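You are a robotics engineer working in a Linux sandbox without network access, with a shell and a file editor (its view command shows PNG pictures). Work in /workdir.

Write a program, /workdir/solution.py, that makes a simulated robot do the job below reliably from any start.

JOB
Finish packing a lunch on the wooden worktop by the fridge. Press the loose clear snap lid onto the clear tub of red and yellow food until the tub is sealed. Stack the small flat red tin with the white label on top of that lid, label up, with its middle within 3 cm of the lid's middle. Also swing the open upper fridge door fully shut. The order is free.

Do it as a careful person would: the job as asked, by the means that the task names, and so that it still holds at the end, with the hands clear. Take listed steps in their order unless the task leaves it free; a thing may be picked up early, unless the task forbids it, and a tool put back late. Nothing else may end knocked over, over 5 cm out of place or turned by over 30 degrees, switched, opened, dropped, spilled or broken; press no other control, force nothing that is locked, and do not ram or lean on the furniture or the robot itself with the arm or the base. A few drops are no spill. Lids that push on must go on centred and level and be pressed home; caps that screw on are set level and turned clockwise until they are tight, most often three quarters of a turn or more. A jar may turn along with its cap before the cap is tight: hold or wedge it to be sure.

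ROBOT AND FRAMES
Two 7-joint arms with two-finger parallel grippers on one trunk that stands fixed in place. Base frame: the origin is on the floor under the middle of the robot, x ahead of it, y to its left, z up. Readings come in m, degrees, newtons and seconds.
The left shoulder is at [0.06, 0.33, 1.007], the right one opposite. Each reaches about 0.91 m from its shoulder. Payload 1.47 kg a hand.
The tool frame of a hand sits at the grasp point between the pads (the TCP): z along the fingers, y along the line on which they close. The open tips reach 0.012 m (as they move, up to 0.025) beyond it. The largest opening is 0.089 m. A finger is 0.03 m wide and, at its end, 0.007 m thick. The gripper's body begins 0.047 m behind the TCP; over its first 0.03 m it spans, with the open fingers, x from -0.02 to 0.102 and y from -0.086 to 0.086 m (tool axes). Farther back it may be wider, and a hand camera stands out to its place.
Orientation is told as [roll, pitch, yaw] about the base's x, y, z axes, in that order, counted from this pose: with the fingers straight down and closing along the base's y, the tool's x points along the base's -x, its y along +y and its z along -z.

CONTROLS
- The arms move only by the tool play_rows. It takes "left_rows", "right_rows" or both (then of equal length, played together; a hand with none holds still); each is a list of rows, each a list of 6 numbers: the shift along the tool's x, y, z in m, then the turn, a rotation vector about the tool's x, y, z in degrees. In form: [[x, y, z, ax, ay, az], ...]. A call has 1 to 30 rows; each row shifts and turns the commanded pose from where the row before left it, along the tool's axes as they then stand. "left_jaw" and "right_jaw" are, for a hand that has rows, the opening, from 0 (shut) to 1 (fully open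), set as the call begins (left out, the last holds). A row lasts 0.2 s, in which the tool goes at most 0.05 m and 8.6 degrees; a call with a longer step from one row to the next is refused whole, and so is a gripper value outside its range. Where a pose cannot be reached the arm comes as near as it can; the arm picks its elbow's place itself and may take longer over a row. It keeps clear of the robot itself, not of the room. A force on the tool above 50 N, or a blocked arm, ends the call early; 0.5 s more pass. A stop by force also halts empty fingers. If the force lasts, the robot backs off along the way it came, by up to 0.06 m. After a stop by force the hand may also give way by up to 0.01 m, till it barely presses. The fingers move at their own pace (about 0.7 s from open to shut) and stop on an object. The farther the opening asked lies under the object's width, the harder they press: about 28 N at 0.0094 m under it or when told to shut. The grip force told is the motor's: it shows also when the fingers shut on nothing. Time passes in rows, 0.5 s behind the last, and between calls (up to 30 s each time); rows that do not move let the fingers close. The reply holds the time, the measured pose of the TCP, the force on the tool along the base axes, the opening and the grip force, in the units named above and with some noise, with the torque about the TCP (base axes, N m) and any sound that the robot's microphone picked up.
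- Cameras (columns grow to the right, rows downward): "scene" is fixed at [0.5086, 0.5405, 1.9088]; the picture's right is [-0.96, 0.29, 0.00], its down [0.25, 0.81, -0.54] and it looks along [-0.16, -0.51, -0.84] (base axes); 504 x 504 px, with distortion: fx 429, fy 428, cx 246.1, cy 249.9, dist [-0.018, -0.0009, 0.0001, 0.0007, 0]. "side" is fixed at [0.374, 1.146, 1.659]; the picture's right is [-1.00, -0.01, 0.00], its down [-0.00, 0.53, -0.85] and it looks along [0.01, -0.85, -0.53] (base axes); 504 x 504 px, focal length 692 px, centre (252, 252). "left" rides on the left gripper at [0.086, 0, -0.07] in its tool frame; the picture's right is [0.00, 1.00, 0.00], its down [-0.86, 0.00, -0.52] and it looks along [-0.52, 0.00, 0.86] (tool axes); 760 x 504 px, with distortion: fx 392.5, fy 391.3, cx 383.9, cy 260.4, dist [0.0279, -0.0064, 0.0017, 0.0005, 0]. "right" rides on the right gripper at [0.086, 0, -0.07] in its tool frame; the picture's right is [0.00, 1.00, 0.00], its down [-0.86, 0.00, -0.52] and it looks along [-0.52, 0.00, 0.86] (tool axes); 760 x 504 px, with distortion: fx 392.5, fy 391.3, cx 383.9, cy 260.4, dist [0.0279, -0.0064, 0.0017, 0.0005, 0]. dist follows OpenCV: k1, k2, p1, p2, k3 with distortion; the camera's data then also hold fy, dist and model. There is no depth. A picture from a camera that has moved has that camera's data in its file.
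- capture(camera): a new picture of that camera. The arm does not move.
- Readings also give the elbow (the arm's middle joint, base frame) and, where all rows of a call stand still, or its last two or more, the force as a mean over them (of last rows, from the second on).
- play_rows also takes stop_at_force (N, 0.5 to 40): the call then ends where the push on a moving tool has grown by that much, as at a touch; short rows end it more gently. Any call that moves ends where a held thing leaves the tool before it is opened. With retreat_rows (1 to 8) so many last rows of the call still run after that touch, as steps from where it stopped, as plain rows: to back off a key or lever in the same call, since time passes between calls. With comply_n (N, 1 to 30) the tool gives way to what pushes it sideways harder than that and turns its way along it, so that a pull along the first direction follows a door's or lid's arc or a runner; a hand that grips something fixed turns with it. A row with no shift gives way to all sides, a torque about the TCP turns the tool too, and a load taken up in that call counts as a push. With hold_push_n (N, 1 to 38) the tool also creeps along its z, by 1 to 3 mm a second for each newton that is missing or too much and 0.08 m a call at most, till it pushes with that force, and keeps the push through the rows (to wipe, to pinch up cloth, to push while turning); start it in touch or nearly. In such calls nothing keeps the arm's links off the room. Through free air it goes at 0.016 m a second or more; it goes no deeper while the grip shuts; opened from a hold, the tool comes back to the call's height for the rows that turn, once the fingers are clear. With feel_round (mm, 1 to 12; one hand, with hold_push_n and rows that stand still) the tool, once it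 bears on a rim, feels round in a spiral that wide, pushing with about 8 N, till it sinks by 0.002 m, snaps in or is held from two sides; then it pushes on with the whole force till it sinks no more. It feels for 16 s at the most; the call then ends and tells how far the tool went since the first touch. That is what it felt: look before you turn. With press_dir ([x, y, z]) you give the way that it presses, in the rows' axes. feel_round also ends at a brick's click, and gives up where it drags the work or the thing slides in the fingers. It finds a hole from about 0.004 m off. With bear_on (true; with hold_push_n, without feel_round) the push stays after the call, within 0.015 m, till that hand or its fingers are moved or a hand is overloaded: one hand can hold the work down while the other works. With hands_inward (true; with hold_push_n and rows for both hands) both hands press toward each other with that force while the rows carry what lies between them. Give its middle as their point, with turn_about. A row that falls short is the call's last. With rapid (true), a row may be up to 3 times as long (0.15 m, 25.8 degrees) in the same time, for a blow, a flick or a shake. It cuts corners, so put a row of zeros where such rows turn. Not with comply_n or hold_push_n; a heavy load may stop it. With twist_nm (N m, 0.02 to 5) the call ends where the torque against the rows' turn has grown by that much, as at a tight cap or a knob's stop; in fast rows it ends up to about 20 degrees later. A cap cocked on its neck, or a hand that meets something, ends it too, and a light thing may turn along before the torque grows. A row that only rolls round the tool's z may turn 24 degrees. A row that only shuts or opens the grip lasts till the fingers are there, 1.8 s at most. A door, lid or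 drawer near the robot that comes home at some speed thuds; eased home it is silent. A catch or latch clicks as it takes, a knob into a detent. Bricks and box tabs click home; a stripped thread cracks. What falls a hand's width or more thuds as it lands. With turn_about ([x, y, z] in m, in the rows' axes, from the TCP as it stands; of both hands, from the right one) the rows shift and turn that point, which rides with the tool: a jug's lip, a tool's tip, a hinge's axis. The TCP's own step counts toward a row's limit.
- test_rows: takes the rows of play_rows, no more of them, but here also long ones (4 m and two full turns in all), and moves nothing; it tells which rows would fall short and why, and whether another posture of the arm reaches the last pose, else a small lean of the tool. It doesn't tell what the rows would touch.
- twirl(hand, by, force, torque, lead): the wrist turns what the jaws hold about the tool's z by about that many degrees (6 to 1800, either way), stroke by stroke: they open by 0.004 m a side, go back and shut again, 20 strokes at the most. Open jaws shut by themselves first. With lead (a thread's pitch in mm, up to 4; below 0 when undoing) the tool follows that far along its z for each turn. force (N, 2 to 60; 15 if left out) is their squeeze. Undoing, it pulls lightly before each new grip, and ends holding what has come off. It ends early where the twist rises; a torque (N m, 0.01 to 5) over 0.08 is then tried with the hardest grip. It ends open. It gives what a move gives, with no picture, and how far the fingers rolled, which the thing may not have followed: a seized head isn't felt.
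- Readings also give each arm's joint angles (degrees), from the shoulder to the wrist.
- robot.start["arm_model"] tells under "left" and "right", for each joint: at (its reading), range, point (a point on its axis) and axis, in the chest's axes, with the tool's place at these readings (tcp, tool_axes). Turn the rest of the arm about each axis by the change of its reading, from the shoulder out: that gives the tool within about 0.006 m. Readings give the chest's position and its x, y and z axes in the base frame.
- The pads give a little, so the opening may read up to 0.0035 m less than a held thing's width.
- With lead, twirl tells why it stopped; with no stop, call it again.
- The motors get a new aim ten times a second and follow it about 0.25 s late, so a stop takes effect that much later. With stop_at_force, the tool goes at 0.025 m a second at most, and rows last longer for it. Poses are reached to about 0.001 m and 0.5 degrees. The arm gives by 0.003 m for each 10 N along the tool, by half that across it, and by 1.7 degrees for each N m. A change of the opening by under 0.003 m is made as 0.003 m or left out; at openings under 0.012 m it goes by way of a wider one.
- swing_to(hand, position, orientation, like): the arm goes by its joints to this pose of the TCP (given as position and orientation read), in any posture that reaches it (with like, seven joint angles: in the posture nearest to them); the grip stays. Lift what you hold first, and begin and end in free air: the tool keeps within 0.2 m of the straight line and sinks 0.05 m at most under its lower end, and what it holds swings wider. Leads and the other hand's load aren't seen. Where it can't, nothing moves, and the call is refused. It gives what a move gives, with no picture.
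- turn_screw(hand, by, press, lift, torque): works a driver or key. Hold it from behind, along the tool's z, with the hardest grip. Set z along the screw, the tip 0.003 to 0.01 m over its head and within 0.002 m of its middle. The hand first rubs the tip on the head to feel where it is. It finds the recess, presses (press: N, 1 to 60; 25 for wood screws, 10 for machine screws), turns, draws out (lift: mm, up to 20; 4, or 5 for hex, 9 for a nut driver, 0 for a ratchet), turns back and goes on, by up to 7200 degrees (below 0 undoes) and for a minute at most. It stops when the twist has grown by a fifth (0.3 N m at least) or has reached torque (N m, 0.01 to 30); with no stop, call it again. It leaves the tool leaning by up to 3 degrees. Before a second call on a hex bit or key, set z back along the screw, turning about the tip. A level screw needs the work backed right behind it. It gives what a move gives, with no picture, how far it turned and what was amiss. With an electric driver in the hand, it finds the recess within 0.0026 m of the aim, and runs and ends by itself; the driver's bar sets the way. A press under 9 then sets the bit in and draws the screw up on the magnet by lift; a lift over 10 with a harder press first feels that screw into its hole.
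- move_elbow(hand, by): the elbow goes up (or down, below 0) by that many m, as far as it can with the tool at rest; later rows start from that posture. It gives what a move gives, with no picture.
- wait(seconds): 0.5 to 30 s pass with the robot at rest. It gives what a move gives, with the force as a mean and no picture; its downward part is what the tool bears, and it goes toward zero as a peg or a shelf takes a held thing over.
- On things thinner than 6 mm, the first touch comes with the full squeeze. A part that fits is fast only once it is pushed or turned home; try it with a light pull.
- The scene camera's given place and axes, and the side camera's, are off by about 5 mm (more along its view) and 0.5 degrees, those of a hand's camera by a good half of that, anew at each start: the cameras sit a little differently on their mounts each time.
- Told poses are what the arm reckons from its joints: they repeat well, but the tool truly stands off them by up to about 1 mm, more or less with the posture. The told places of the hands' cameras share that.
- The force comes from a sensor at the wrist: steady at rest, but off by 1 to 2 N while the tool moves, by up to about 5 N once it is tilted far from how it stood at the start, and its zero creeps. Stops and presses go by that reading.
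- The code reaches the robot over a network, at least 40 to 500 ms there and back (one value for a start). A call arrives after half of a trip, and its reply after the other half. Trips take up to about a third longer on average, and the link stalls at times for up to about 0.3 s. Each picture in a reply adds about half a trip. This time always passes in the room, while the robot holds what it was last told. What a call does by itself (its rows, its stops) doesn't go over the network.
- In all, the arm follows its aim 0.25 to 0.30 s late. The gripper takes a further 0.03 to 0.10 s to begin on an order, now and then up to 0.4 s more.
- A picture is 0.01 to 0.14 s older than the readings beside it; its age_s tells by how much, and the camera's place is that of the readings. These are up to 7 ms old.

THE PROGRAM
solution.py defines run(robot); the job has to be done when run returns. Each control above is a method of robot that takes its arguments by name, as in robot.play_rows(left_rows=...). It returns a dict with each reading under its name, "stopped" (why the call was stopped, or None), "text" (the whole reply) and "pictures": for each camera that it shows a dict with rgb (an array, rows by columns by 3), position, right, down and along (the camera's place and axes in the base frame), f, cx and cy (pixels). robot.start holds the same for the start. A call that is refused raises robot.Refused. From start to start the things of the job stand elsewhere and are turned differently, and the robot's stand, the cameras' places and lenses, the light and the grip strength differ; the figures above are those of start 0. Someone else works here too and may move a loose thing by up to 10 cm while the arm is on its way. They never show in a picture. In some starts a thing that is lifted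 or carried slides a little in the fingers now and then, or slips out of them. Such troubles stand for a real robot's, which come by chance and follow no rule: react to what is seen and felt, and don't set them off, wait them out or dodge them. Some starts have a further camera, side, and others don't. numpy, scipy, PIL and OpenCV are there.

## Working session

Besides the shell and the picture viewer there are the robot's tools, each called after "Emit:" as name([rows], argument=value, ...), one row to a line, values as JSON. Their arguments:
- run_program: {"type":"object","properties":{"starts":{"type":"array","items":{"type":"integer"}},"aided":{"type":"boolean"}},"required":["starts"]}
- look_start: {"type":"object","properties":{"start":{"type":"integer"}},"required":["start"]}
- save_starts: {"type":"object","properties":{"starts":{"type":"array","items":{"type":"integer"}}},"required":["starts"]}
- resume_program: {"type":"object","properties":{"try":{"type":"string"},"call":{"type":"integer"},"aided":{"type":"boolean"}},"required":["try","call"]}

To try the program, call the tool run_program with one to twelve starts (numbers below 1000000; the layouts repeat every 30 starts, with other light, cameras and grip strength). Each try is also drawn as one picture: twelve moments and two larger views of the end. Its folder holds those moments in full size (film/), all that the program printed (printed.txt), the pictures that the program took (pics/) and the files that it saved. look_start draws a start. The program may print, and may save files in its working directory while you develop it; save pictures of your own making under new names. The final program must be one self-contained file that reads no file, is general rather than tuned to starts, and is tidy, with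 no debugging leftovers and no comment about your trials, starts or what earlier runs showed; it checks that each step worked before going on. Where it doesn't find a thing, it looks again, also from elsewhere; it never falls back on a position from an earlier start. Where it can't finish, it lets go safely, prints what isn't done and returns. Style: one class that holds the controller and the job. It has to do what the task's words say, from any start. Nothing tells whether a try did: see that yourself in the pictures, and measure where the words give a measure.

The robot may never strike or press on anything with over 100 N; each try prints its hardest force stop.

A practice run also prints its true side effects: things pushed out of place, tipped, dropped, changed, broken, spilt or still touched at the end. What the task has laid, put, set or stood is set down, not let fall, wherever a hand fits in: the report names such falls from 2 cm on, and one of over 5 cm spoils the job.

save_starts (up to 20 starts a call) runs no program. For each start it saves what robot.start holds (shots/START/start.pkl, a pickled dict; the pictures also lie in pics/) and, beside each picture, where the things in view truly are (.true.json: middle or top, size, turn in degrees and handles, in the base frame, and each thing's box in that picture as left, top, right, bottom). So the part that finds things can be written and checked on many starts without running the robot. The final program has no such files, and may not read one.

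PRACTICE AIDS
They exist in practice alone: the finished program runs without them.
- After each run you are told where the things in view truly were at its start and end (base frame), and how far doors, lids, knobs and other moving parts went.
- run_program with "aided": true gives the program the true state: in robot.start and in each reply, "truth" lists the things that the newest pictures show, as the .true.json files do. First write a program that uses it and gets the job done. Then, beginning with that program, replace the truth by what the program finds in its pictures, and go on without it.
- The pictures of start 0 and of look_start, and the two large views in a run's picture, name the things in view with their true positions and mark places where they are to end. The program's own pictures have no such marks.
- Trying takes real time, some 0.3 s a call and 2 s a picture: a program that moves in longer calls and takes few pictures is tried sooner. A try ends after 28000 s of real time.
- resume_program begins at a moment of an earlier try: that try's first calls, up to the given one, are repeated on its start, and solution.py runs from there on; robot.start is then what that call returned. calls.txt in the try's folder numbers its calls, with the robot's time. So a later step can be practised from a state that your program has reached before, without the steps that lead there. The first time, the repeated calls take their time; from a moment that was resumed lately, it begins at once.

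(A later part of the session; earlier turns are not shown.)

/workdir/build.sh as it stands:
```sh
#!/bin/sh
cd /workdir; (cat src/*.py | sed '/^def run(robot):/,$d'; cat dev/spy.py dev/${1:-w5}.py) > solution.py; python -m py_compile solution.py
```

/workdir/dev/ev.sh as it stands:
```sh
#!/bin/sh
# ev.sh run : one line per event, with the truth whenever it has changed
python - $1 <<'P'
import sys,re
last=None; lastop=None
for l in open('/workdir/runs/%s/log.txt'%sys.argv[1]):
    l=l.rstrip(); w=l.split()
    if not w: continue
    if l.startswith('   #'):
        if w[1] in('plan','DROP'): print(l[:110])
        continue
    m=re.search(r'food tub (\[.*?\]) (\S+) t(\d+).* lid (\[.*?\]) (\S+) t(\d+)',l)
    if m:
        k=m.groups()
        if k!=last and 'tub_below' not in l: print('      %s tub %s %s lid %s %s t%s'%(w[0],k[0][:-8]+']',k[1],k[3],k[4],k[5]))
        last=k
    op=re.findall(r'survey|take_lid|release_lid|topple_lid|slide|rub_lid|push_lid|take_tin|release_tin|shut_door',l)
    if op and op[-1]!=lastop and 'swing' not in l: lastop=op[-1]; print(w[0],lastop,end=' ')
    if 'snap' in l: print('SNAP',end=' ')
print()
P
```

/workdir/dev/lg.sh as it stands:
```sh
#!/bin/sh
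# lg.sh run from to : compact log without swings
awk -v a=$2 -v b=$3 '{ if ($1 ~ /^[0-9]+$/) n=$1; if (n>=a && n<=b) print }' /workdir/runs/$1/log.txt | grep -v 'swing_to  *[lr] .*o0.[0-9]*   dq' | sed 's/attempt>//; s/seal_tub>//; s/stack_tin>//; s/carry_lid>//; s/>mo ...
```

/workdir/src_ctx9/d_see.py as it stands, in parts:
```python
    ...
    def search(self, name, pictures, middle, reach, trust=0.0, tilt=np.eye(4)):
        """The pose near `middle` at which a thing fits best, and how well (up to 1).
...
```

Emit:
run_program(starts=[348,352,356,357,363,364,365,366], aided=true)

```text
start 348: the program ran to its end; ended at 158 s after 99 calls; force stops 0; side effects: none; picture: runs/064_start348/film.png
truly, at the start (base frame, m): fridge door middle [0.669, -0.622, 1.262], turned to 35.0 degrees (shut 0.0, open 112.0); food tub middle [0.525, 0.176, 0.927], turned 16.0 degrees; tea tin middle [0.573, -0.005, 0.913], turned -156.0 degrees; lid middle [0.332, 0.332, 0.905], turned 45.0 degrees; caddy lid middle [0.742, 0.162, 0.968], turned 45.0 degrees; bin bag roll middle [0.615, 0.303, 0.922], turned 135.0 degrees
truly, at the end (base frame, m): fridge door middle [0.669, -0.622, 1.262], turned to 35.0 degrees (shut 0.0, open 112.0); food tub middle [0.526, 0.176, 0.927], turned 16.0 degrees; tea tin middle [0.573, -0.005, 0.913], turned -156.0 degrees; lid middle [0.526, 0.176, 0.952], turned 16.0 degrees; bin bag roll middle [0.615, 0.303, 0.922], turned 135.0 degrees; caddy lid middle [0.742, 0.162, 0.968], turned 45.0 degrees; tea bag caddy middle [0.742, 0.162, 0.931], turned 45.0 degrees; utensil unit top drawer middle [0.505, 0.346, 0.767], slid to 0.0 (shut 0.0, open 0.384)
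truly, parts that move: fridge door turns from 0 (shut) to 112 (open) degrees: 35 at the start, 35 to 35 on the way, 35 at the end; utensil unit top drawer slides from 0 (shut) to 384 (open) mm: 0 at the start, 0 to 0 on the way, 0 at the end; minute timer knob turns from 0 (shut) to 300 (open) degrees: 0 at the start, 0 to 0 on the way, 0 at the end; contact grill dial turns from 0 (shut) to 160 (open) degrees: 0 at the start, 0 to 0 on the way, 0 at the end; utensil unit middle drawer slides from 0 (shut) to 384 (open) mm: 0 at the start, 0 to 0 on the way, 0 at the end; contact grill lid turns from 0 (shut) to 98 (open) degrees: -0 at the start, -0 to -0 on the way, -0 at the end
fake [-40.  33.]
follow True [-7. -5.] -2
follow True [ 3. -3.] 0
follow True [ 1. -4.] 0
True

start 352: the program ran to its end; ended at 266 s after 160 calls; force stops 0; side effects: none; picture: runs/064_start352/film.png
truly, at the start (base frame, m): fridge door middle [0.669, -0.622, 1.262], turned to 35.0 degrees (shut 0.0, open 112.0); food tub middle [0.519, 0.283, 0.927], turned 129.0 degrees; tea tin middle [0.604, 0.08, 0.913], turned 16.0 degrees; lid middle [0.332, 0.332, 0.905], turned 45.0 degrees
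truly, at the end (base frame, m): fridge door middle [0.669, -0.622, 1.262], turned to 35.0 degrees (shut 0.0, open 112.0); food tub middle [0.524, 0.28, 0.927], turned 129.0 degrees; tea tin middle [0.604, 0.08, 0.913], turned 16.0 degrees; lid middle [0.524, 0.28, 0.952], turned -50.0 degrees; bin bag roll middle [0.616, 0.374, 0.922], turned 135.0 degrees; caddy lid middle [0.743, 0.232, 0.968], turned 45.0 degrees; tea bag caddy middle [0.743, 0.232, 0.931], turned 45.0 degrees; utensil unit top drawer middle [0.505, 0.346, 0.767], slid to 0.0 (shut 0.0, open 0.384); minute timer knob middle [0.493, 0.674, 0.889], turned to 0.0 degrees (shut 0.0, open 300.0)
truly, parts that move: fridge door turns from 0 (shut) to 112 (open) degrees: 35 at the start, 35 to 35 on the way, 35 at the end; utensil unit top drawer slides from 0 (shut) to 384 (open) mm: 0 at the start, 0 to 0 on the way, 0 at the end; minute timer knob turns from 0 (shut) to 300 (open) degrees: 0 at the start, 0 to 0 on the way, 0 at the end; utensil unit middle drawer slides from 0 (shut) to 384 (open) mm: 0 at the start, 0 to 0 on the way, 0 at the end; warming drawer knob turns from 0 (shut) to 80 (open) degrees: -0 at the start, -0 to -0 on the way, -0 at the end
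fake [ 11. -89.]
follow True [-15. -13.] 0
follow False [-185.   47.] 6
True

start 356: the program ran to its end; ended at 313 s after 176 calls; force stops 0; side effects: none; picture: runs/064_start356/film.png
truly, at the start (base frame, m): fridge door middle [0.669, -0.622, 1.262], turned to 35.0 degrees (shut 0.0, open 112.0); food tub middle [0.421, 0.189, 0.927], turned 44.0 degrees; tea tin middle [0.593, 0.095, 0.913], turned -113.0 degrees; lid middle [0.332, 0.332, 0.905], turned 45.0 degrees; bin bag roll middle [0.607, 0.296, 0.922], turned 135.0 degrees; caddy lid middle [0.734, 0.154, 0.968], turned 45.0 degrees; tea bag caddy middle [0.734, 0.154, 0.931], turned 45.0 degrees
truly, at the end (base frame, m): fridge door middle [0.669, -0.622, 1.262], turned to 35.0 degrees (shut 0.0, open 112.0); food tub middle [0.455, 0.158, 0.927], turned 44.0 degrees; tea tin middle [0.593, 0.095, 0.913], turned -113.0 degrees; lid middle [0.455, 0.158, 0.952], turned 44.0 degrees; bin bag roll middle [0.607, 0.296, 0.922], turned 135.0 degrees; caddy lid middle [0.734, 0.154, 0.968], turned 45.0 degrees; tea bag caddy middle [0.734, 0.154, 0.931], turned 45.0 degrees; utensil unit top drawer middle [0.505, 0.346, 0.767], slid to 0.0 (shut 0.0, open 0.384)
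truly, parts that move: fridge door turns from 0 (shut) to 112 (open) degrees: 35 at the start, 35 to 35 on the way, 35 at the end; utensil unit top drawer slides from 0 (shut) to 384 (open) mm: 0 at the start, 0 to 0 on the way, 0 at the end; minute timer knob turns from 0 (shut) to 300 (open) degrees: 0 at the start, 0 to 0 on the way, 0 at the end; warming drawer knob turns from 0 (shut) to 80 (open) degrees: -0 at the start, -0 to -0 on the way, -0 at the end; contact grill dial turns from 0 (shut) to 160 (open) degrees: 0 at the start, 0 to 0 on the way, 0 at the end; utensil unit middle drawer slides from 0 (shut) to 384 (open) mm: 0 at the start, 0 to 0 on the way, 0 at the end
fake [ 35. -36.]
follow True [-6. -3.] -2
follow True [-7. -2.] -0
follow True [-7. -2.] 0
Setback (seal): the lid was not caught between the hands
True

start 357: the program ran to its end; ended at 160 s after 100 calls; force stops 0; side effects: none; picture: runs/064_start357/film.png
truly, at the start (base frame, m): fridge door middle [0.669, -0.693, 1.262], turned to 35.0 degrees (shut 0.0, open 112.0); food tub middle [0.494, 0.119, 0.927], turned -104.0 degrees; tea tin middle [0.622, 0.019, 0.913], turned -127.0 degrees; lid middle [0.332, 0.262, 0.905], turned 45.0 degrees; bin bag roll middle [0.625, 0.242, 0.922], turned 135.0 degrees; caddy lid middle [0.752, 0.101, 0.968], turned 45.0 degrees; tea bag caddy middle [0.752, 0.101, 0.931], turned 45.0 degrees
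truly, at the end (base frame, m): fridge door middle [0.669, -0.693, 1.262], turned to 35.0 degrees (shut 0.0, open 112.0); food tub middle [0.495, 0.12, 0.927], turned -104.0 degrees; tea tin middle [0.622, 0.019, 0.913], turned -127.0 degrees; lid middle [0.495, 0.12, 0.952], turned 77.0 degrees; bin bag roll middle [0.625, 0.242, 0.922], turned 135.0 degrees; caddy lid middle [0.752, 0.101, 0.968], turned 45.0 degrees; tea bag caddy middle [0.752, 0.101, 0.931], turned 45.0 degrees; utensil unit top drawer middle [0.505, 0.275, 0.767], slid to 0.0 (shut 0.0, open 0.384)
truly, parts that move: fridge door turns from 0 (shut) to 112 (open) degrees: 35 at the start, 35 to 35 on the way, 35 at the end; utensil unit top drawer slides from 0 (shut) to 384 (open) mm: 0 at the start, 0 to 0 on the way, 0 at the end; minute timer knob turns from 0 (shut) to 300 (open) degrees: 0 at the start, 0 to 0 on the way, 0 at the end; utensil unit middle drawer slides from 0 (shut) to 384 (open) mm: 0 at the start, 0 to 0 on the way, 0 at the end; warming drawer knob turns from 0 (shut) to 80 (open) degrees: -0 at the start, -0 to -0 on the way, -0 at the end
fake [50.  4.]
follow True [0. 1.] 0
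follow True [0. 1.] -0
follow True [0. 1.] -0
True

start 363: the program ran to its end; ended at 197 s after 109 calls; force stops 0; side effects: none; picture: runs/064_start363/film.png
truly, at the start (base frame, m): fridge door middle [0.634, -0.587, 1.262], turned to 35.0 degrees (shut 0.0, open 112.0); food tub middle [0.473, 0.319, 0.927], turned -136.0 degrees; tea tin middle [0.588, 0.229, 0.913], turned 178.0 degrees; lid middle [0.297, 0.368, 0.905], turned 45.0 degrees; caddy lid middle [0.697, 0.279, 0.968], turned 45.0 degrees; bin bag roll middle [0.569, 0.421, 0.922], turned 135.0 degrees; tea bag caddy middle [0.697, 0.279, 0.931], turned 45.0 degrees
truly, at the end (base frame, m): fridge door middle [0.634, -0.587, 1.262], turned to 35.0 degrees (shut 0.0, open 112.0); food tub middle [0.439, 0.26, 0.927], turned -135.0 degrees; tea tin middle [0.588, 0.229, 0.913], turned 178.0 degrees; lid middle [0.439, 0.26, 0.952], turned 46.0 degrees; bin bag roll middle [0.569, 0.421, 0.922], turned 135.0 degrees; caddy lid middle [0.697, 0.279, 0.968], turned 45.0 degrees; tea bag caddy middle [0.697, 0.279, 0.931], turned 45.0 degrees; utensil unit top drawer middle [0.469, 0.381, 0.767], slid to 0.0 (shut 0.0, open 0.384)
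truly, parts that move: fridge door turns from 0 (shut) to 112 (open) degrees: 35 at the start, 35 to 35 on the way, 35 at the end; utensil unit top drawer slides from 0 (shut) to 384 (open) mm: 0 at the start, 0 to 0 on the way, 0 at the end; minute timer knob turns from 0 (shut) to 300 (open) degrees: 0 at the start, 0 to 0 on the way, 0 at the end; contact grill dial turns from 0 (shut) to 160 (open) degrees: 0 at the start, 0 to 0 on the way, 0 at the end; warming drawer knob turns from 0 (shut) to 80 (open) degrees: -0 at the start, -0 to -0 on the way, -0 at the end; utensil unit middle drawer slides from 0 (shut) to 384 (open) mm: 0 at the start, 0 to 0 on the way, 0 at the end
fake [ 23. -48.]
follow True [ 5. -3.] -1
follow True [ 2. -1.] -1
follow True [8. 4.] -1
True

start 364: the program ran to its end; ended at 421 s after 254 calls; force stops 0; side effects: none; picture: runs/064_start364/film.png
truly, at the start (base frame, m): fridge door middle [0.634, -0.587, 1.262], turned to 35.0 degrees (shut 0.0, open 112.0); food tub middle [0.46, 0.239, 0.927], turned 124.0 degrees; tea tin middle [0.607, 0.129, 0.913], turned -45.0 degrees; lid middle [0.297, 0.368, 0.905], turned 45.0 degrees; bin bag roll middle [0.586, 0.345, 0.922], turned 135.0 degrees; caddy lid middle [0.713, 0.203, 0.968], turned 45.0 degrees; tea bag caddy middle [0.713, 0.203, 0.931], turned 45.0 degrees
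truly, at the end (base frame, m): fridge door middle [0.634, -0.587, 1.262], turned to 35.0 degrees (shut 0.0, open 112.0); food tub middle [0.5, 0.228, 0.927], turned 126.0 degrees; tea tin middle [0.527, 0.072, 0.913], turned -48.0 degrees; lid middle [0.5, 0.228, 0.952], turned -55.0 degrees; bin bag roll middle [0.586, 0.345, 0.922], turned 135.0 degrees; caddy lid middle [0.713, 0.203, 0.968], turned 45.0 degrees; tea bag caddy middle [0.713, 0.203, 0.931], turned 45.0 degrees; utensil unit top drawer middle [0.469, 0.381, 0.767], slid to 0.0 (shut 0.0, open 0.384)
truly, parts that move: fridge door turns from 0 (shut) to 112 (open) degrees: 35 at the start, 35 to 35 on the way, 35 at the end; utensil unit top drawer slides from 0 (shut) to 384 (open) mm: 0 at the start, 0 to 0 on the way, 0 at the end; minute timer knob turns from 0 (shut) to 300 (open) degrees: 0 at the start, 0 to 0 on the way, 0 at the end; utensil unit middle drawer slides from 0 (shut) to 384 (open) mm: 0 at the start, 0 to 0 on the way, 0 at the end; warming drawer knob turns from 0 (shut) to 80 (open) degrees: -0 at the start, -0 to -0 on the way, -0 at the end
fake [ 76. -38.]
follow True [-1. -1.] 1
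follow True [-5.  3.] 1
follow True [-5.  3.] 1
Setback (seal): the lid did not go on
True

start 365: the program ran to its end; ended at 303 s after 150 calls; force stops 0; side effects: none; picture: runs/064_start365/film.png
truly, at the start (base frame, m): fridge door middle [0.634, -0.587, 1.262], turned to 35.0 degrees (shut 0.0, open 112.0); food tub middle [0.461, 0.25, 0.927], turned 101.0 degrees; tea tin middle [0.653, 0.213, 0.913], turned -47.0 degrees; lid middle [0.297, 0.368, 0.905], turned 45.0 degrees; bin bag roll middle [0.633, 0.392, 0.922], turned 135.0 degrees
truly, at the end (base frame, m): fridge door middle [0.634, -0.587, 1.262], turned to 35.0 degrees (shut 0.0, open 112.0); food tub middle [0.461, 0.249, 0.927], turned 100.0 degrees; tea tin middle [0.653, 0.213, 0.913], turned -47.0 degrees; lid middle [0.461, 0.249, 0.952], turned 100.0 degrees; bin bag roll middle [0.633, 0.392, 0.922], turned 135.0 degrees; utensil unit top drawer middle [0.469, 0.381, 0.767], slid to 0.0 (shut 0.0, open 0.384); caddy lid middle [0.76, 0.251, 0.968], turned 45.0 degrees; tea bag caddy middle [0.76, 0.251, 0.931], turned 45.0 degrees
truly, parts that move: fridge door turns from 0 (shut) to 112 (open) degrees: 35 at the start, 35 to 35 on the way, 35 at the end; utensil unit top drawer slides from 0 (shut) to 384 (open) mm: 0 at the start, 0 to 0 on the way, 0 at the end; minute timer knob turns from 0 (shut) to 300 (open) degrees: 0 at the start, 0 to 0 on the way, 0 at the end; contact grill dial turns from 0 (shut) to 160 (open) degrees: 0 at the start, 0 to 0 on the way, 0 at the end; utensil unit middle drawer slides from 0 (shut) to 384 (open) mm: 0 at the start, 0 to 0 on the way, 0 at the end
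fake [59. 44.]
True

start 366: the program ran to its end; ended at 350 s after 193 calls; force stops 0; side effects: none; picture: runs/064_start366/film.png
truly, at the start (base frame, m): fridge door middle [0.669, -0.622, 1.262], turned to 35.0 degrees (shut 0.0, open 112.0); food tub middle [0.489, 0.239, 0.927], turned -149.0 degrees; tea tin middle [0.588, -0.014, 0.913], turned 121.0 degrees; lid middle [0.332, 0.332, 0.905], turned 45.0 degrees; caddy lid middle [0.73, 0.246, 0.968], turned 45.0 degrees
truly, at the end (base frame, m): fridge door middle [0.669, -0.622, 1.262], turned to 35.0 degrees (shut 0.0, open 112.0); food tub middle [0.486, 0.237, 0.927], turned -149.0 degrees; tea tin middle [0.588, -0.014, 0.913], turned 121.0 degrees; lid middle [0.486, 0.237, 0.952], turned 31.0 degrees; bin bag roll middle [0.603, 0.387, 0.922], turned 135.0 degrees; caddy lid middle [0.73, 0.246, 0.968], turned 45.0 degrees; tea bag caddy middle [0.73, 0.246, 0.931], turned 45.0 degrees; utensil unit top drawer middle [0.505, 0.346, 0.767], slid to 0.0 (shut 0.0, open 0.384)
truly, parts that move: fridge door turns from 0 (shut) to 112 (open) degrees: 35 at the start, 35 to 35 on the way, 35 at the end; utensil unit top drawer slides from 0 (shut) to 384 (open) mm: 0 at the start, 0 to 0 on the way, 0 at the end; minute timer knob turns from 0 (shut) to 300 (open) degrees: 0 at the start, 0 to 0 on the way, 0 at the end; contact grill dial turns from 0 (shut) to 160 (open) degrees: 0 at the start, 0 to 0 on the way, 0 at the end; warming drawer knob turns from 0 (shut) to 80 (open) degrees: -0 at the start, -0 to -0 on the way, -0 at the end; grill knob turns from 0 (shut) to 160 (open) degrees: -0 at the start, -0 to -0 on the way, -0 at the end; utensil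 unit middle drawer slides from 0 (shut) to 384 (open) mm: 0 at the start, 0 to 0 on the way, 0 at the end; contact grill lid turns from 0 (shut) to 98 (open) degrees: -0 at the start, -0 to -0 on the way, -0 at the end
fake [ -0. -53.]
follow True [-13.  -6.] -2
follow True [-14.  -5.] 0
follow True [-14.  -5.] 0
Setback (seal): the lid did not go on
True
```

```bash
cd /workdir && for r in 356 363 364 366; do echo == $r; dev/ev.sh 064_start$r; done
```

```text
== 356
      1 tub [0.421, 0.189] 44.0 lid [0.332, 0.332, 0.905] 45.0 t0
6 survey    # plan half 0.09 psi 45>45 [0.4577 0.1532 0.9488] [-0. -0.  0.] [-3. -0. 90.]
36 take_lid       51 tub [0.421, 0.189] 44.0 lid [0.456, 0.153, 0.963] 45.0 t1
      60 tub [0.421, 0.189] 44.0 lid [0.414, 0.185, 0.963] 41.0 t1
      68 tub [0.421, 0.189] 44.0 lid [0.412, 0.187, 0.963] 44.0 t1
77 release_lid       85 tub [0.421, 0.189] 44.0 lid [0.412, 0.187, 0.957] 44.0 t4
95 rub_lid 101 push_lid       114 tub [0.459, 0.177] 44.0 lid [0.453, 0.172, 0.955] 44.0 t2
   # plan half 0.09 psi 44>44 [0.3881 0.3149 0.9   ] [-0. -0.  0.] [-3. -0. 90.]
134 take_lid 139 release_lid 145 survey       148 tub [0.449, 0.167] 44.0 lid [0.443, 0.161, 0.955] 44.0 t2
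166 rub_lid 170 push_lid SNAP 
== 363
      1 tub [0.473, 0.319] -136.0 lid [0.297, 0.368, 0.905] 45.0 t0
6 survey    # plan half 0.062 psi 135>132 [0.497  0.2711 0.9488] [-0. -0.  0.] [ -3.  22. -90.]
      35 tub [0.441, 0.271] -135.0 lid [0.297, 0.368, 0.905] 45.0 t0
      36 tub [0.434, 0.261] -135.0 lid [0.297, 0.368, 0.905] 45.0 t0
38 take_lid       53 tub [0.434, 0.261] -135.0 lid [0.498, 0.271, 0.963] 43.0 t0
      62 tub [0.434, 0.261] -135.0 lid [0.439, 0.258, 0.962] 45.0 t0
      63 tub [0.434, 0.261] -135.0 lid [0.439, 0.258, 0.963] 45.0 t0
      70 tub [0.434, 0.261] -135.0 lid [0.436, 0.261, 0.963] 45.0 t0
79 release_lid       91 tub [0.434, 0.261] -135.0 lid [0.44, 0.267, 0.955] 45.0 t2
100 rub_lid 104 push_lid SNAP 
== 364
      1 tub [0.46, 0.239] 124.0 lid [0.297, 0.368, 0.905] 45.0 t0
6 survey    # plan half 0.062 psi 135>37 [0.5353 0.2004 0.9488] [-0. -0.  0.] [-11.  10.  90.]
39 take_lid       59 tub [0.46, 0.239] 124.0 lid [0.536, 0.198, 0.962] -54.0 t1
      69 tub [0.46, 0.239] 124.0 lid [0.46, 0.235, 0.963] -56.0 t1
      77 tub [0.46, 0.239] 124.0 lid [0.455, 0.24, 0.963] -54.0 t1
86 release_lid       96 tub [0.46, 0.239] 124.0 lid [0.455, 0.239, 0.957] -54.0 t4
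107 rub_lid 113 push_lid       126 tub [0.499, 0.229] 127.0 lid [0.495, 0.229, 0.955] -52.0 t3
   # plan half 0.09 psi 127>48 [0.3623 0.3395 0.9   ] [-0. -0.  0.] [-11.  10. -90.]
148 take_lid 167 release_lid 175 survey       178 tub [0.5, 0.227] 126.0 lid [0.363, 0.338, 0.905] -131.0 t0
   # plan half 0.09 psi 50>126 [0.4998 0.2264 0.9488] [-0. -0.  0.] [-19.  10. -90.]
206 take_lid       224 tub [0.5, 0.227] 126.0 lid [0.5, 0.226, 0.964] -54.0 t1
228 release_lid       236 tub [0.499, 0.229] 126.0 lid [0.499, 0.229, 0.953] -55.0 t0
247 rub_lid 248 push_lid SNAP 
== 366
      1 tub [0.489, 0.239] -149.0 lid [0.332, 0.332, 0.905] 45.0 t0
6 survey    # plan half 0.09 psi 45>34 [0.4898 0.1865 0.9488] [-0. -0.  0.] [-3. -0. 90.]
36 take_lid       51 tub [0.489, 0.239] -149.0 lid [0.488, 0.186, 0.963] 34.0 t1
      60 tub [0.489, 0.239] -149.0 lid [0.474, 0.233, 0.963] 29.0 t1
      68 tub [0.489, 0.239] -149.0 lid [0.474, 0.234, 0.963] 31.0 t1
77 release_lid       85 tub [0.489, 0.239] -149.0 lid [0.473, 0.234, 0.957] 31.0 t4
   # plan half 0.09 psi 31>16 [0.3798 0.3611 0.9   ] [-0. -0.  0.] [ -3. -22.  90.]
102 take_lid 116 release_lid 122 survey       125 tub [0.485, 0.238] -149.0 lid [0.38, 0.363, 0.905] 18.0 t0
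   # plan half 0.09 psi 18>31 [0.4858 0.2384 0.9488] [-0. -0.  0.] [ -3. -22.  90.]
152 take_lid       166 tub [0.485, 0.238] -149.0 lid [0.484, 0.239, 0.965] 31.0 t1
170 release_lid       177 tub [0.485, 0.238] -149.0 lid [0.484, 0.238, 0.953] 30.0 t0
187 rub_lid 188 push_lid SNAP 
```

```bash
cd /workdir && dev/lg.sh 064_start364 100 127 200; dev/lg.sh 064_start356 90 115 200
```

```text
103 aim_at_lid>glance scene tub [0.46,0.239,0.927] 124.0 t0 tin [0.607,0.129,0.913] -45.0 t0 lid [0.455,0.239,0.957] -54.0 t4 [0.946,0.968]
104 aim_at_lid>glance left tub [0.46,0.239,0.927] 124.0 t0 tin [0.607,0.129,0.913] -45.0 t0 lid [0.455,0.239,0.957] -54.0 t4 [0.946,0.968]
   # search lid [0.4559 0.2409 0.9488] 125.8 score 0.66
105 t162 press_lid>lower  l [0.4557,0.2384,0.9975] F[-0.2,0.1,0.2] o0.0000   
106 t163 press_lid>lower {'stop_at_force': 3} l [0.4557,0.2381,0.9862] F[-0.1,-0.3,0.8] o0.0000 STOP 5 (left hand)
107 t167 press_lid>rub_lid {'hold_push_n': 3} l [0.4576,0.2373,0.9861] F[-1.5,-1.2,3.0] o0.0000   
108 t170 press_lid>rub_lid {'hold_push_n': 3} l [0.4602,0.2389,0.986] F[-0.6,-1.5,2.3] o0.0000   
109 t174 press_lid>rub_lid {'hold_push_n': 3} l [0.4616,0.2378,0.9859] F[-0.4,-1.5,2.0] o0.0000   
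110 t177 press_lid>rub_lid {'hold_push_n': 3} l [0.4624,0.2374,0.985] F[-0.5,-1.9,2.7] o0.0000   
111 t180 press_lid>rub_lid {'hold_push_n': 3} l [0.464,0.2386,0.9848] F[-0.9,-1.5,2.5] o0.0000   
112 t184 press_lid>rub_lid {'hold_push_n': 3} l [0.4658,0.239,0.9845] F[-1.0,-0.2,2.4] o0.0000   
113 t185 press_lid>push_lid  l [0.466,0.2389,0.9841] F[-2.5,0.0,6.6] o0.0000   
114 t186 press_lid>push_lid  l [0.4662,0.2388,0.984] F[-4.0,1.6,12.7] o0.0000   
115 t187 press_lid>push_lid  l [0.4669,0.238,0.983] F[-1.5,-0.4,16.6] o0.0000   
116 t188 press_lid>push_lid  l [0.4668,0.238,0.9829] F[-1.8,-0.7,22.2] o0.0000   
117 t190 press_lid>push_lid  l [0.467,0.2378,0.9828] F[-4.2,0.9,27.4] o0.0000   
118 t191 press_lid>push_lid  l [0.4673,0.2375,0.9827] F[-0.9,-0.1,32.3] o0.0000   
119 t192 press_lid>push_lid  l [0.4674,0.2372,0.9826] F[-4.1,0.5,38.9] o0.0000   
120 t193 press_lid>push_lid  l [0.4675,0.2372,0.9825] F[-3.8,0.1,44.8] o0.0000   
121 t194 press_lid>push_lid  l [0.4675,0.2371,0.9825] F[-0.4,1.6,45.4] o0.0000   
122 t195 press_lid>push_lid  l [0.4676,0.2371,0.9825] F[-1.7,-0.7,47.1] o0.0000   
123 t198 press_lid>push_lid  l [0.4663,0.2387,0.9845] F[-0.6,-0.7,2.7] o0.0000   
124 t200 press_lid  l [0.4669,0.2385,1.0342] F[0.0,0.0,0.1] o0.0000   
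126 measure>look left tub [0.499,0.229,0.927] 127.0 t0 tin [0.607,0.129,0.913] -45.0 t0 lid [0.495,0.229,0.955] -52.0 t3 [0.946,0.965]
91 aim_at_lid>glance scene tub [0.421,0.189,0.927] 44.0 t0 tin [0.593,0.095,0.913] -113.0 t0 lid [0.412,0.187,0.957] 44.0 t4 [0.945,0.97]
92 aim_at_lid>glance left tub [0.421,0.189,0.927] 44.0 t0 tin [0.593,0.095,0.913] -113.0 t0 lid [0.412,0.187,0.957] 44.0 t4 [0.945,0.97]
   # search lid [0.4139 0.1867 0.9488] 44.0 score 0.57
93 t148 press_lid>lower  l [0.414,0.1862,0.9976] F[-0.1,0.0,0.1] o0.0000   
94 t150 press_lid>lower {'stop_at_force': 3} l [0.4148,0.1862,0.9874] F[0.2,0.1,1.0] o0.0000 STOP 5 (left hand)
95 t153 press_lid>rub_lid {'hold_push_n': 3} l [0.416,0.1864,0.9872] F[-0.7,-0.5,2.7] o0.0000   
96 t156 press_lid>rub_lid {'hold_push_n': 3} l [0.4191,0.1866,0.9868] F[-0.7,0.1,2.7] o0.0000   
97 t160 press_lid>rub_lid {'hold_push_n': 3} l [0.42,0.1865,0.9864] F[-0.4,-1.0,2.6] o0.0000   
98 t164 press_lid>rub_lid {'hold_push_n': 3} l [0.4223,0.1861,0.9862] F[0.0,-1.4,2.1] o0.0000   
99 t167 press_lid>rub_lid {'hold_push_n': 3} l [0.4227,0.1854,0.9856] F[-0.6,-1.2,2.6] o0.0000   
100 t170 press_lid>rub_lid {'hold_push_n': 3} l [0.425,0.1863,0.9851] F[-0.5,-1.4,2.5] o0.0000   
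101 t172 press_lid>push_lid  l [0.4254,0.1864,0.9847] F[-2.3,0.3,7.6] o0.0000   
102 t173 press_lid>push_lid  l [0.4259,0.1865,0.9842] F[-2.8,0.5,13.8] o0.0000   
103 t174 press_lid>push_lid  l [0.426,0.1864,0.9839] F[-1.5,0.3,19.2] o0.0000   
104 t176 press_lid>push_lid  l [0.4266,0.1856,0.9835] F[-1.7,0.7,24.0] o0.0000   
105 t177 press_lid>push_lid  l [0.4268,0.1853,0.9834] F[-2.9,1.6,30.2] o0.0000   
106 t178 press_lid>push_lid  l [0.4272,0.185,0.9833] F[-3.6,0.3,35.8] o0.0000   
107 t179 press_lid>push_lid  l [0.4272,0.1849,0.9832] F[-1.5,0.6,39.5] o0.0000   
108 t181 press_lid>push_lid  l [0.4273,0.1847,0.9831] F[-3.5,1.4,44.5] o0.0000   
109 t182 press_lid>push_lid  l [0.4272,0.1847,0.9831] F[-0.2,-0.9,44.8] o0.0000   
110 t183 press_lid>push_lid  l [0.4271,0.1846,0.9831] F[-0.6,0.9,46.5] o0.0000   
111 t186 press_lid>push_lid  l [0.4263,0.1872,0.9844] F[0.4,-0.2,1.4] o0.0000   
112 t188 press_lid  l [0.427,0.1872,1.0336] F[0.0,0.2,-0.1] o0.0000   
114 measure>look left tub [0.459,0.177,0.927] 44.0 t0 tin [0.593,0.095,0.913] -113.0 t0 lid [0.453,0.172,0.955] 44.0 t2 [0.947,0.963]
```

```bash
cd /workdir && cat > dev/t62.py <<'E'
import glob,re,numpy as np
rows=[]
for f in sorted(glob.glob('runs/0[4-6]*/log.txt')):
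    run=f.split('/')[1]; L=open(f).read().split('\n'); last=None
    for i,l in enumerate(L):
        m=re.search(r'food tub (\[.*?\]) (\S+) t(\d+).* lid (\[.*?\]) (\S+) t(\d+)',l)
        if m: last=m
        if 'press_lid>lower' in l and 'stop_at_force' in l and last:
            z0=eval(re.search(r' l (\[.*?\])',l)[1])[2]; zs=[]; snap=False; j=i+1
            while j<len(L) and 'press_lid' in L[j]:
                if 'rub_lid' in L[j]: zs.append(eval(re.search(r' l (\[.*?\])',L[j])[1])[2])
                snap|='snap' in L[j]; j+=1
            nxt=next((m for m in (re.search(r'food tub (\[.*?\]) (\S+) t(\d+).* lid (\[.*?\]) (\S+) t(\d+)',x) for x in L[j:]) if m),None)
            tub,lid=np.array(eval(last[1])),np.array(eval(last[4])); a=np.radians(float(last[2])); R=np.array([[np.cos(a),np.sin(a)],[-np.sin(a),np.cos(a)]])
            drag=np.hypot(*(np.array(eval(nxt[1]))-tub)[:2])*1000 if nxt else -1
            rows.append((len(zs),run,(1000*R@(lid-tub)[:2]).round(),(float(last[5])-float(last[2])+90)%180-90,last[6],lid[2],round(1000*(z0-.0246-.0094-.9488),1),[round(1000*(z-.0246-.0094-.9488),1) for z in zs],snap,round(drag)))
print(len(rows),np.bincount([r[0] for r in rows]))
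for r in sorted(rows,key=lambda r:r[6]):
    if r[0]>2 or not r[8] or r[6]>2.5: print(*r[1:])
E
python dev/t62.py
```

```text
123 [ 0 83 13  6  7  2 12]
041_start161 [-68.   2.] -5.0 6 0.953 0.9 [0.6, 0.2] False 6
041_start161 [-62.   1.] -3.0 5 0.954 1.3 [1.2, 0.7, 0.4] False 9
062_start331 [-1.  4.] 2.0 3 0.955 1.5 [1.4, 1.2, 0.7, 0.4] True 12
063_start363 [-1.  8.] 0.0 4 0.955 1.5 [1.0, 1.1, 1.0, 0.9, 0.7, 0.9] False 7
041_start158 [ 2. 24.] 0.0 5 0.955 1.7 [1.6, 1.3, 0.8, 0.4] False 23
064_start363 [-8.  0.] 0.0 2 0.955 1.9 [1.4, 1.3, 0.9, -1.0] True -1
059_start304 [-4.  1.] 1.0 2 0.955 2.2 [1.6, 1.5, -0.5] True 5
064_start356 [-8. -0.] 0.0 2 0.955 2.2 [2.0, 1.9, 0.8, 0.0] True -1
041_start166 [  3. -19.] 11.0 5 0.955 2.3 [2.4, 1.9, 1.7, 0.8, 0.1] False 35
041_start166 [-1. -3.] 1.0 3 0.955 2.4 [2.2, 2.2, 1.7, 1.5, 0.3] True -1
042_start158 [-5. -0.] 1.0 2 0.955 2.4 [2.0, 1.8, -0.3] True -1
044_start158 [-6.  0.] 2.0 2 0.955 2.4 [1.8, 1.9, -0.4] True -1
063_start348 [-9. -0.] 0.0 3 0.956 2.5 [2.2, 1.8, 2.1, -0.3] True -1
044_start174 [-0.  2.] -1.0 2 0.956 2.6 [0.6, -0.4] True -1
051_start250 [ 2. -1.] -1.0 2 0.956 2.7 [0.3] True 1
064_start352 [-2.  0.] 1.0 2 0.956 2.7 [1.6, -0.3] True -1
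042_start158 [-62.  10.] 1.0 5 0.955 2.8 [2.6, 2.4, 2.1, 1.4, 0.7, -0.6] False 63
059_start301 [-1.  2.] -1.0 2 0.956 2.9 [0.4] True 1
041_start158 [ 5. 23.] 1.0 5 0.956 3.0 [3.0, 2.7, 2.0, 1.8, 1.2, -0.6] False 40
060_start315 [2. 1.] 0.0 2 0.956 3.1 [1.9, 0.7, 0.6, 0.4] True 9
046_start182 [-2.  3.] -1.0 2 0.956 3.2 [-0.2] True 2
060_start313 [-4.  2.] 1.0 3 0.957 3.4 [2.1, 1.5, -0.5] True 11
063_start357 [-15.   4.] 1.0 3 0.957 3.4 [3.3, 3.1, 2.8, 2.4, 1.9, 1.5] False 35
064_start364 [3. 4.] 2.0 4 0.957 3.4 [3.3, 3.2, 3.1, 2.2, 2.0, 1.7] False 40
063_start357 [-13.   4.] 0.0 4 0.957 3.7 [3.5, 3.3, 3.1, 2.5, 2.4, 2.2] False 31
041_start156 [11. 19.] 1.0 5 0.957 3.8 [3.3, 3.3, 3.1, 3.0, 3.2, 2.5] False 16
041_start156 [10. 14.] 0.0 4 0.957 4.0 [3.7, 3.7, 2.9, 2.6, 2.1, 1.9] False 29
041_start166 [  8. -15.] 10.0 4 0.957 4.2 [4.1, 4.0, 3.6, 3.3, 2.2, 1.4] False 48
063_start352 [-4.  2.] 4.0 0 0.958 4.2 [4.3, 4.1, -0.4] True -1
042_start170 [-16.  34.] -14.0 7 0.956 4.4 [4.4, 3.7, 2.9, 2.3, 0.8, -9.3] False 69
045_start173 [ 6. -3.] 1.0 4 0.957 4.5 [3.8, 2.0, 1.7, -0.1] True -1
064_start356 [-8.  5.] 0.0 4 0.957 4.6 [4.4, 4.0, 3.6, 3.4, 2.8, 2.3] False 40
063_start356 [-8.  2.] -3.0 2 0.958 4.7 [4.5, 2.7, 2.7, 2.2, 2.5, 0.2] True -1
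```

```bash
cd /workdir && ./build.sh w5
```

```text
(no output)
```

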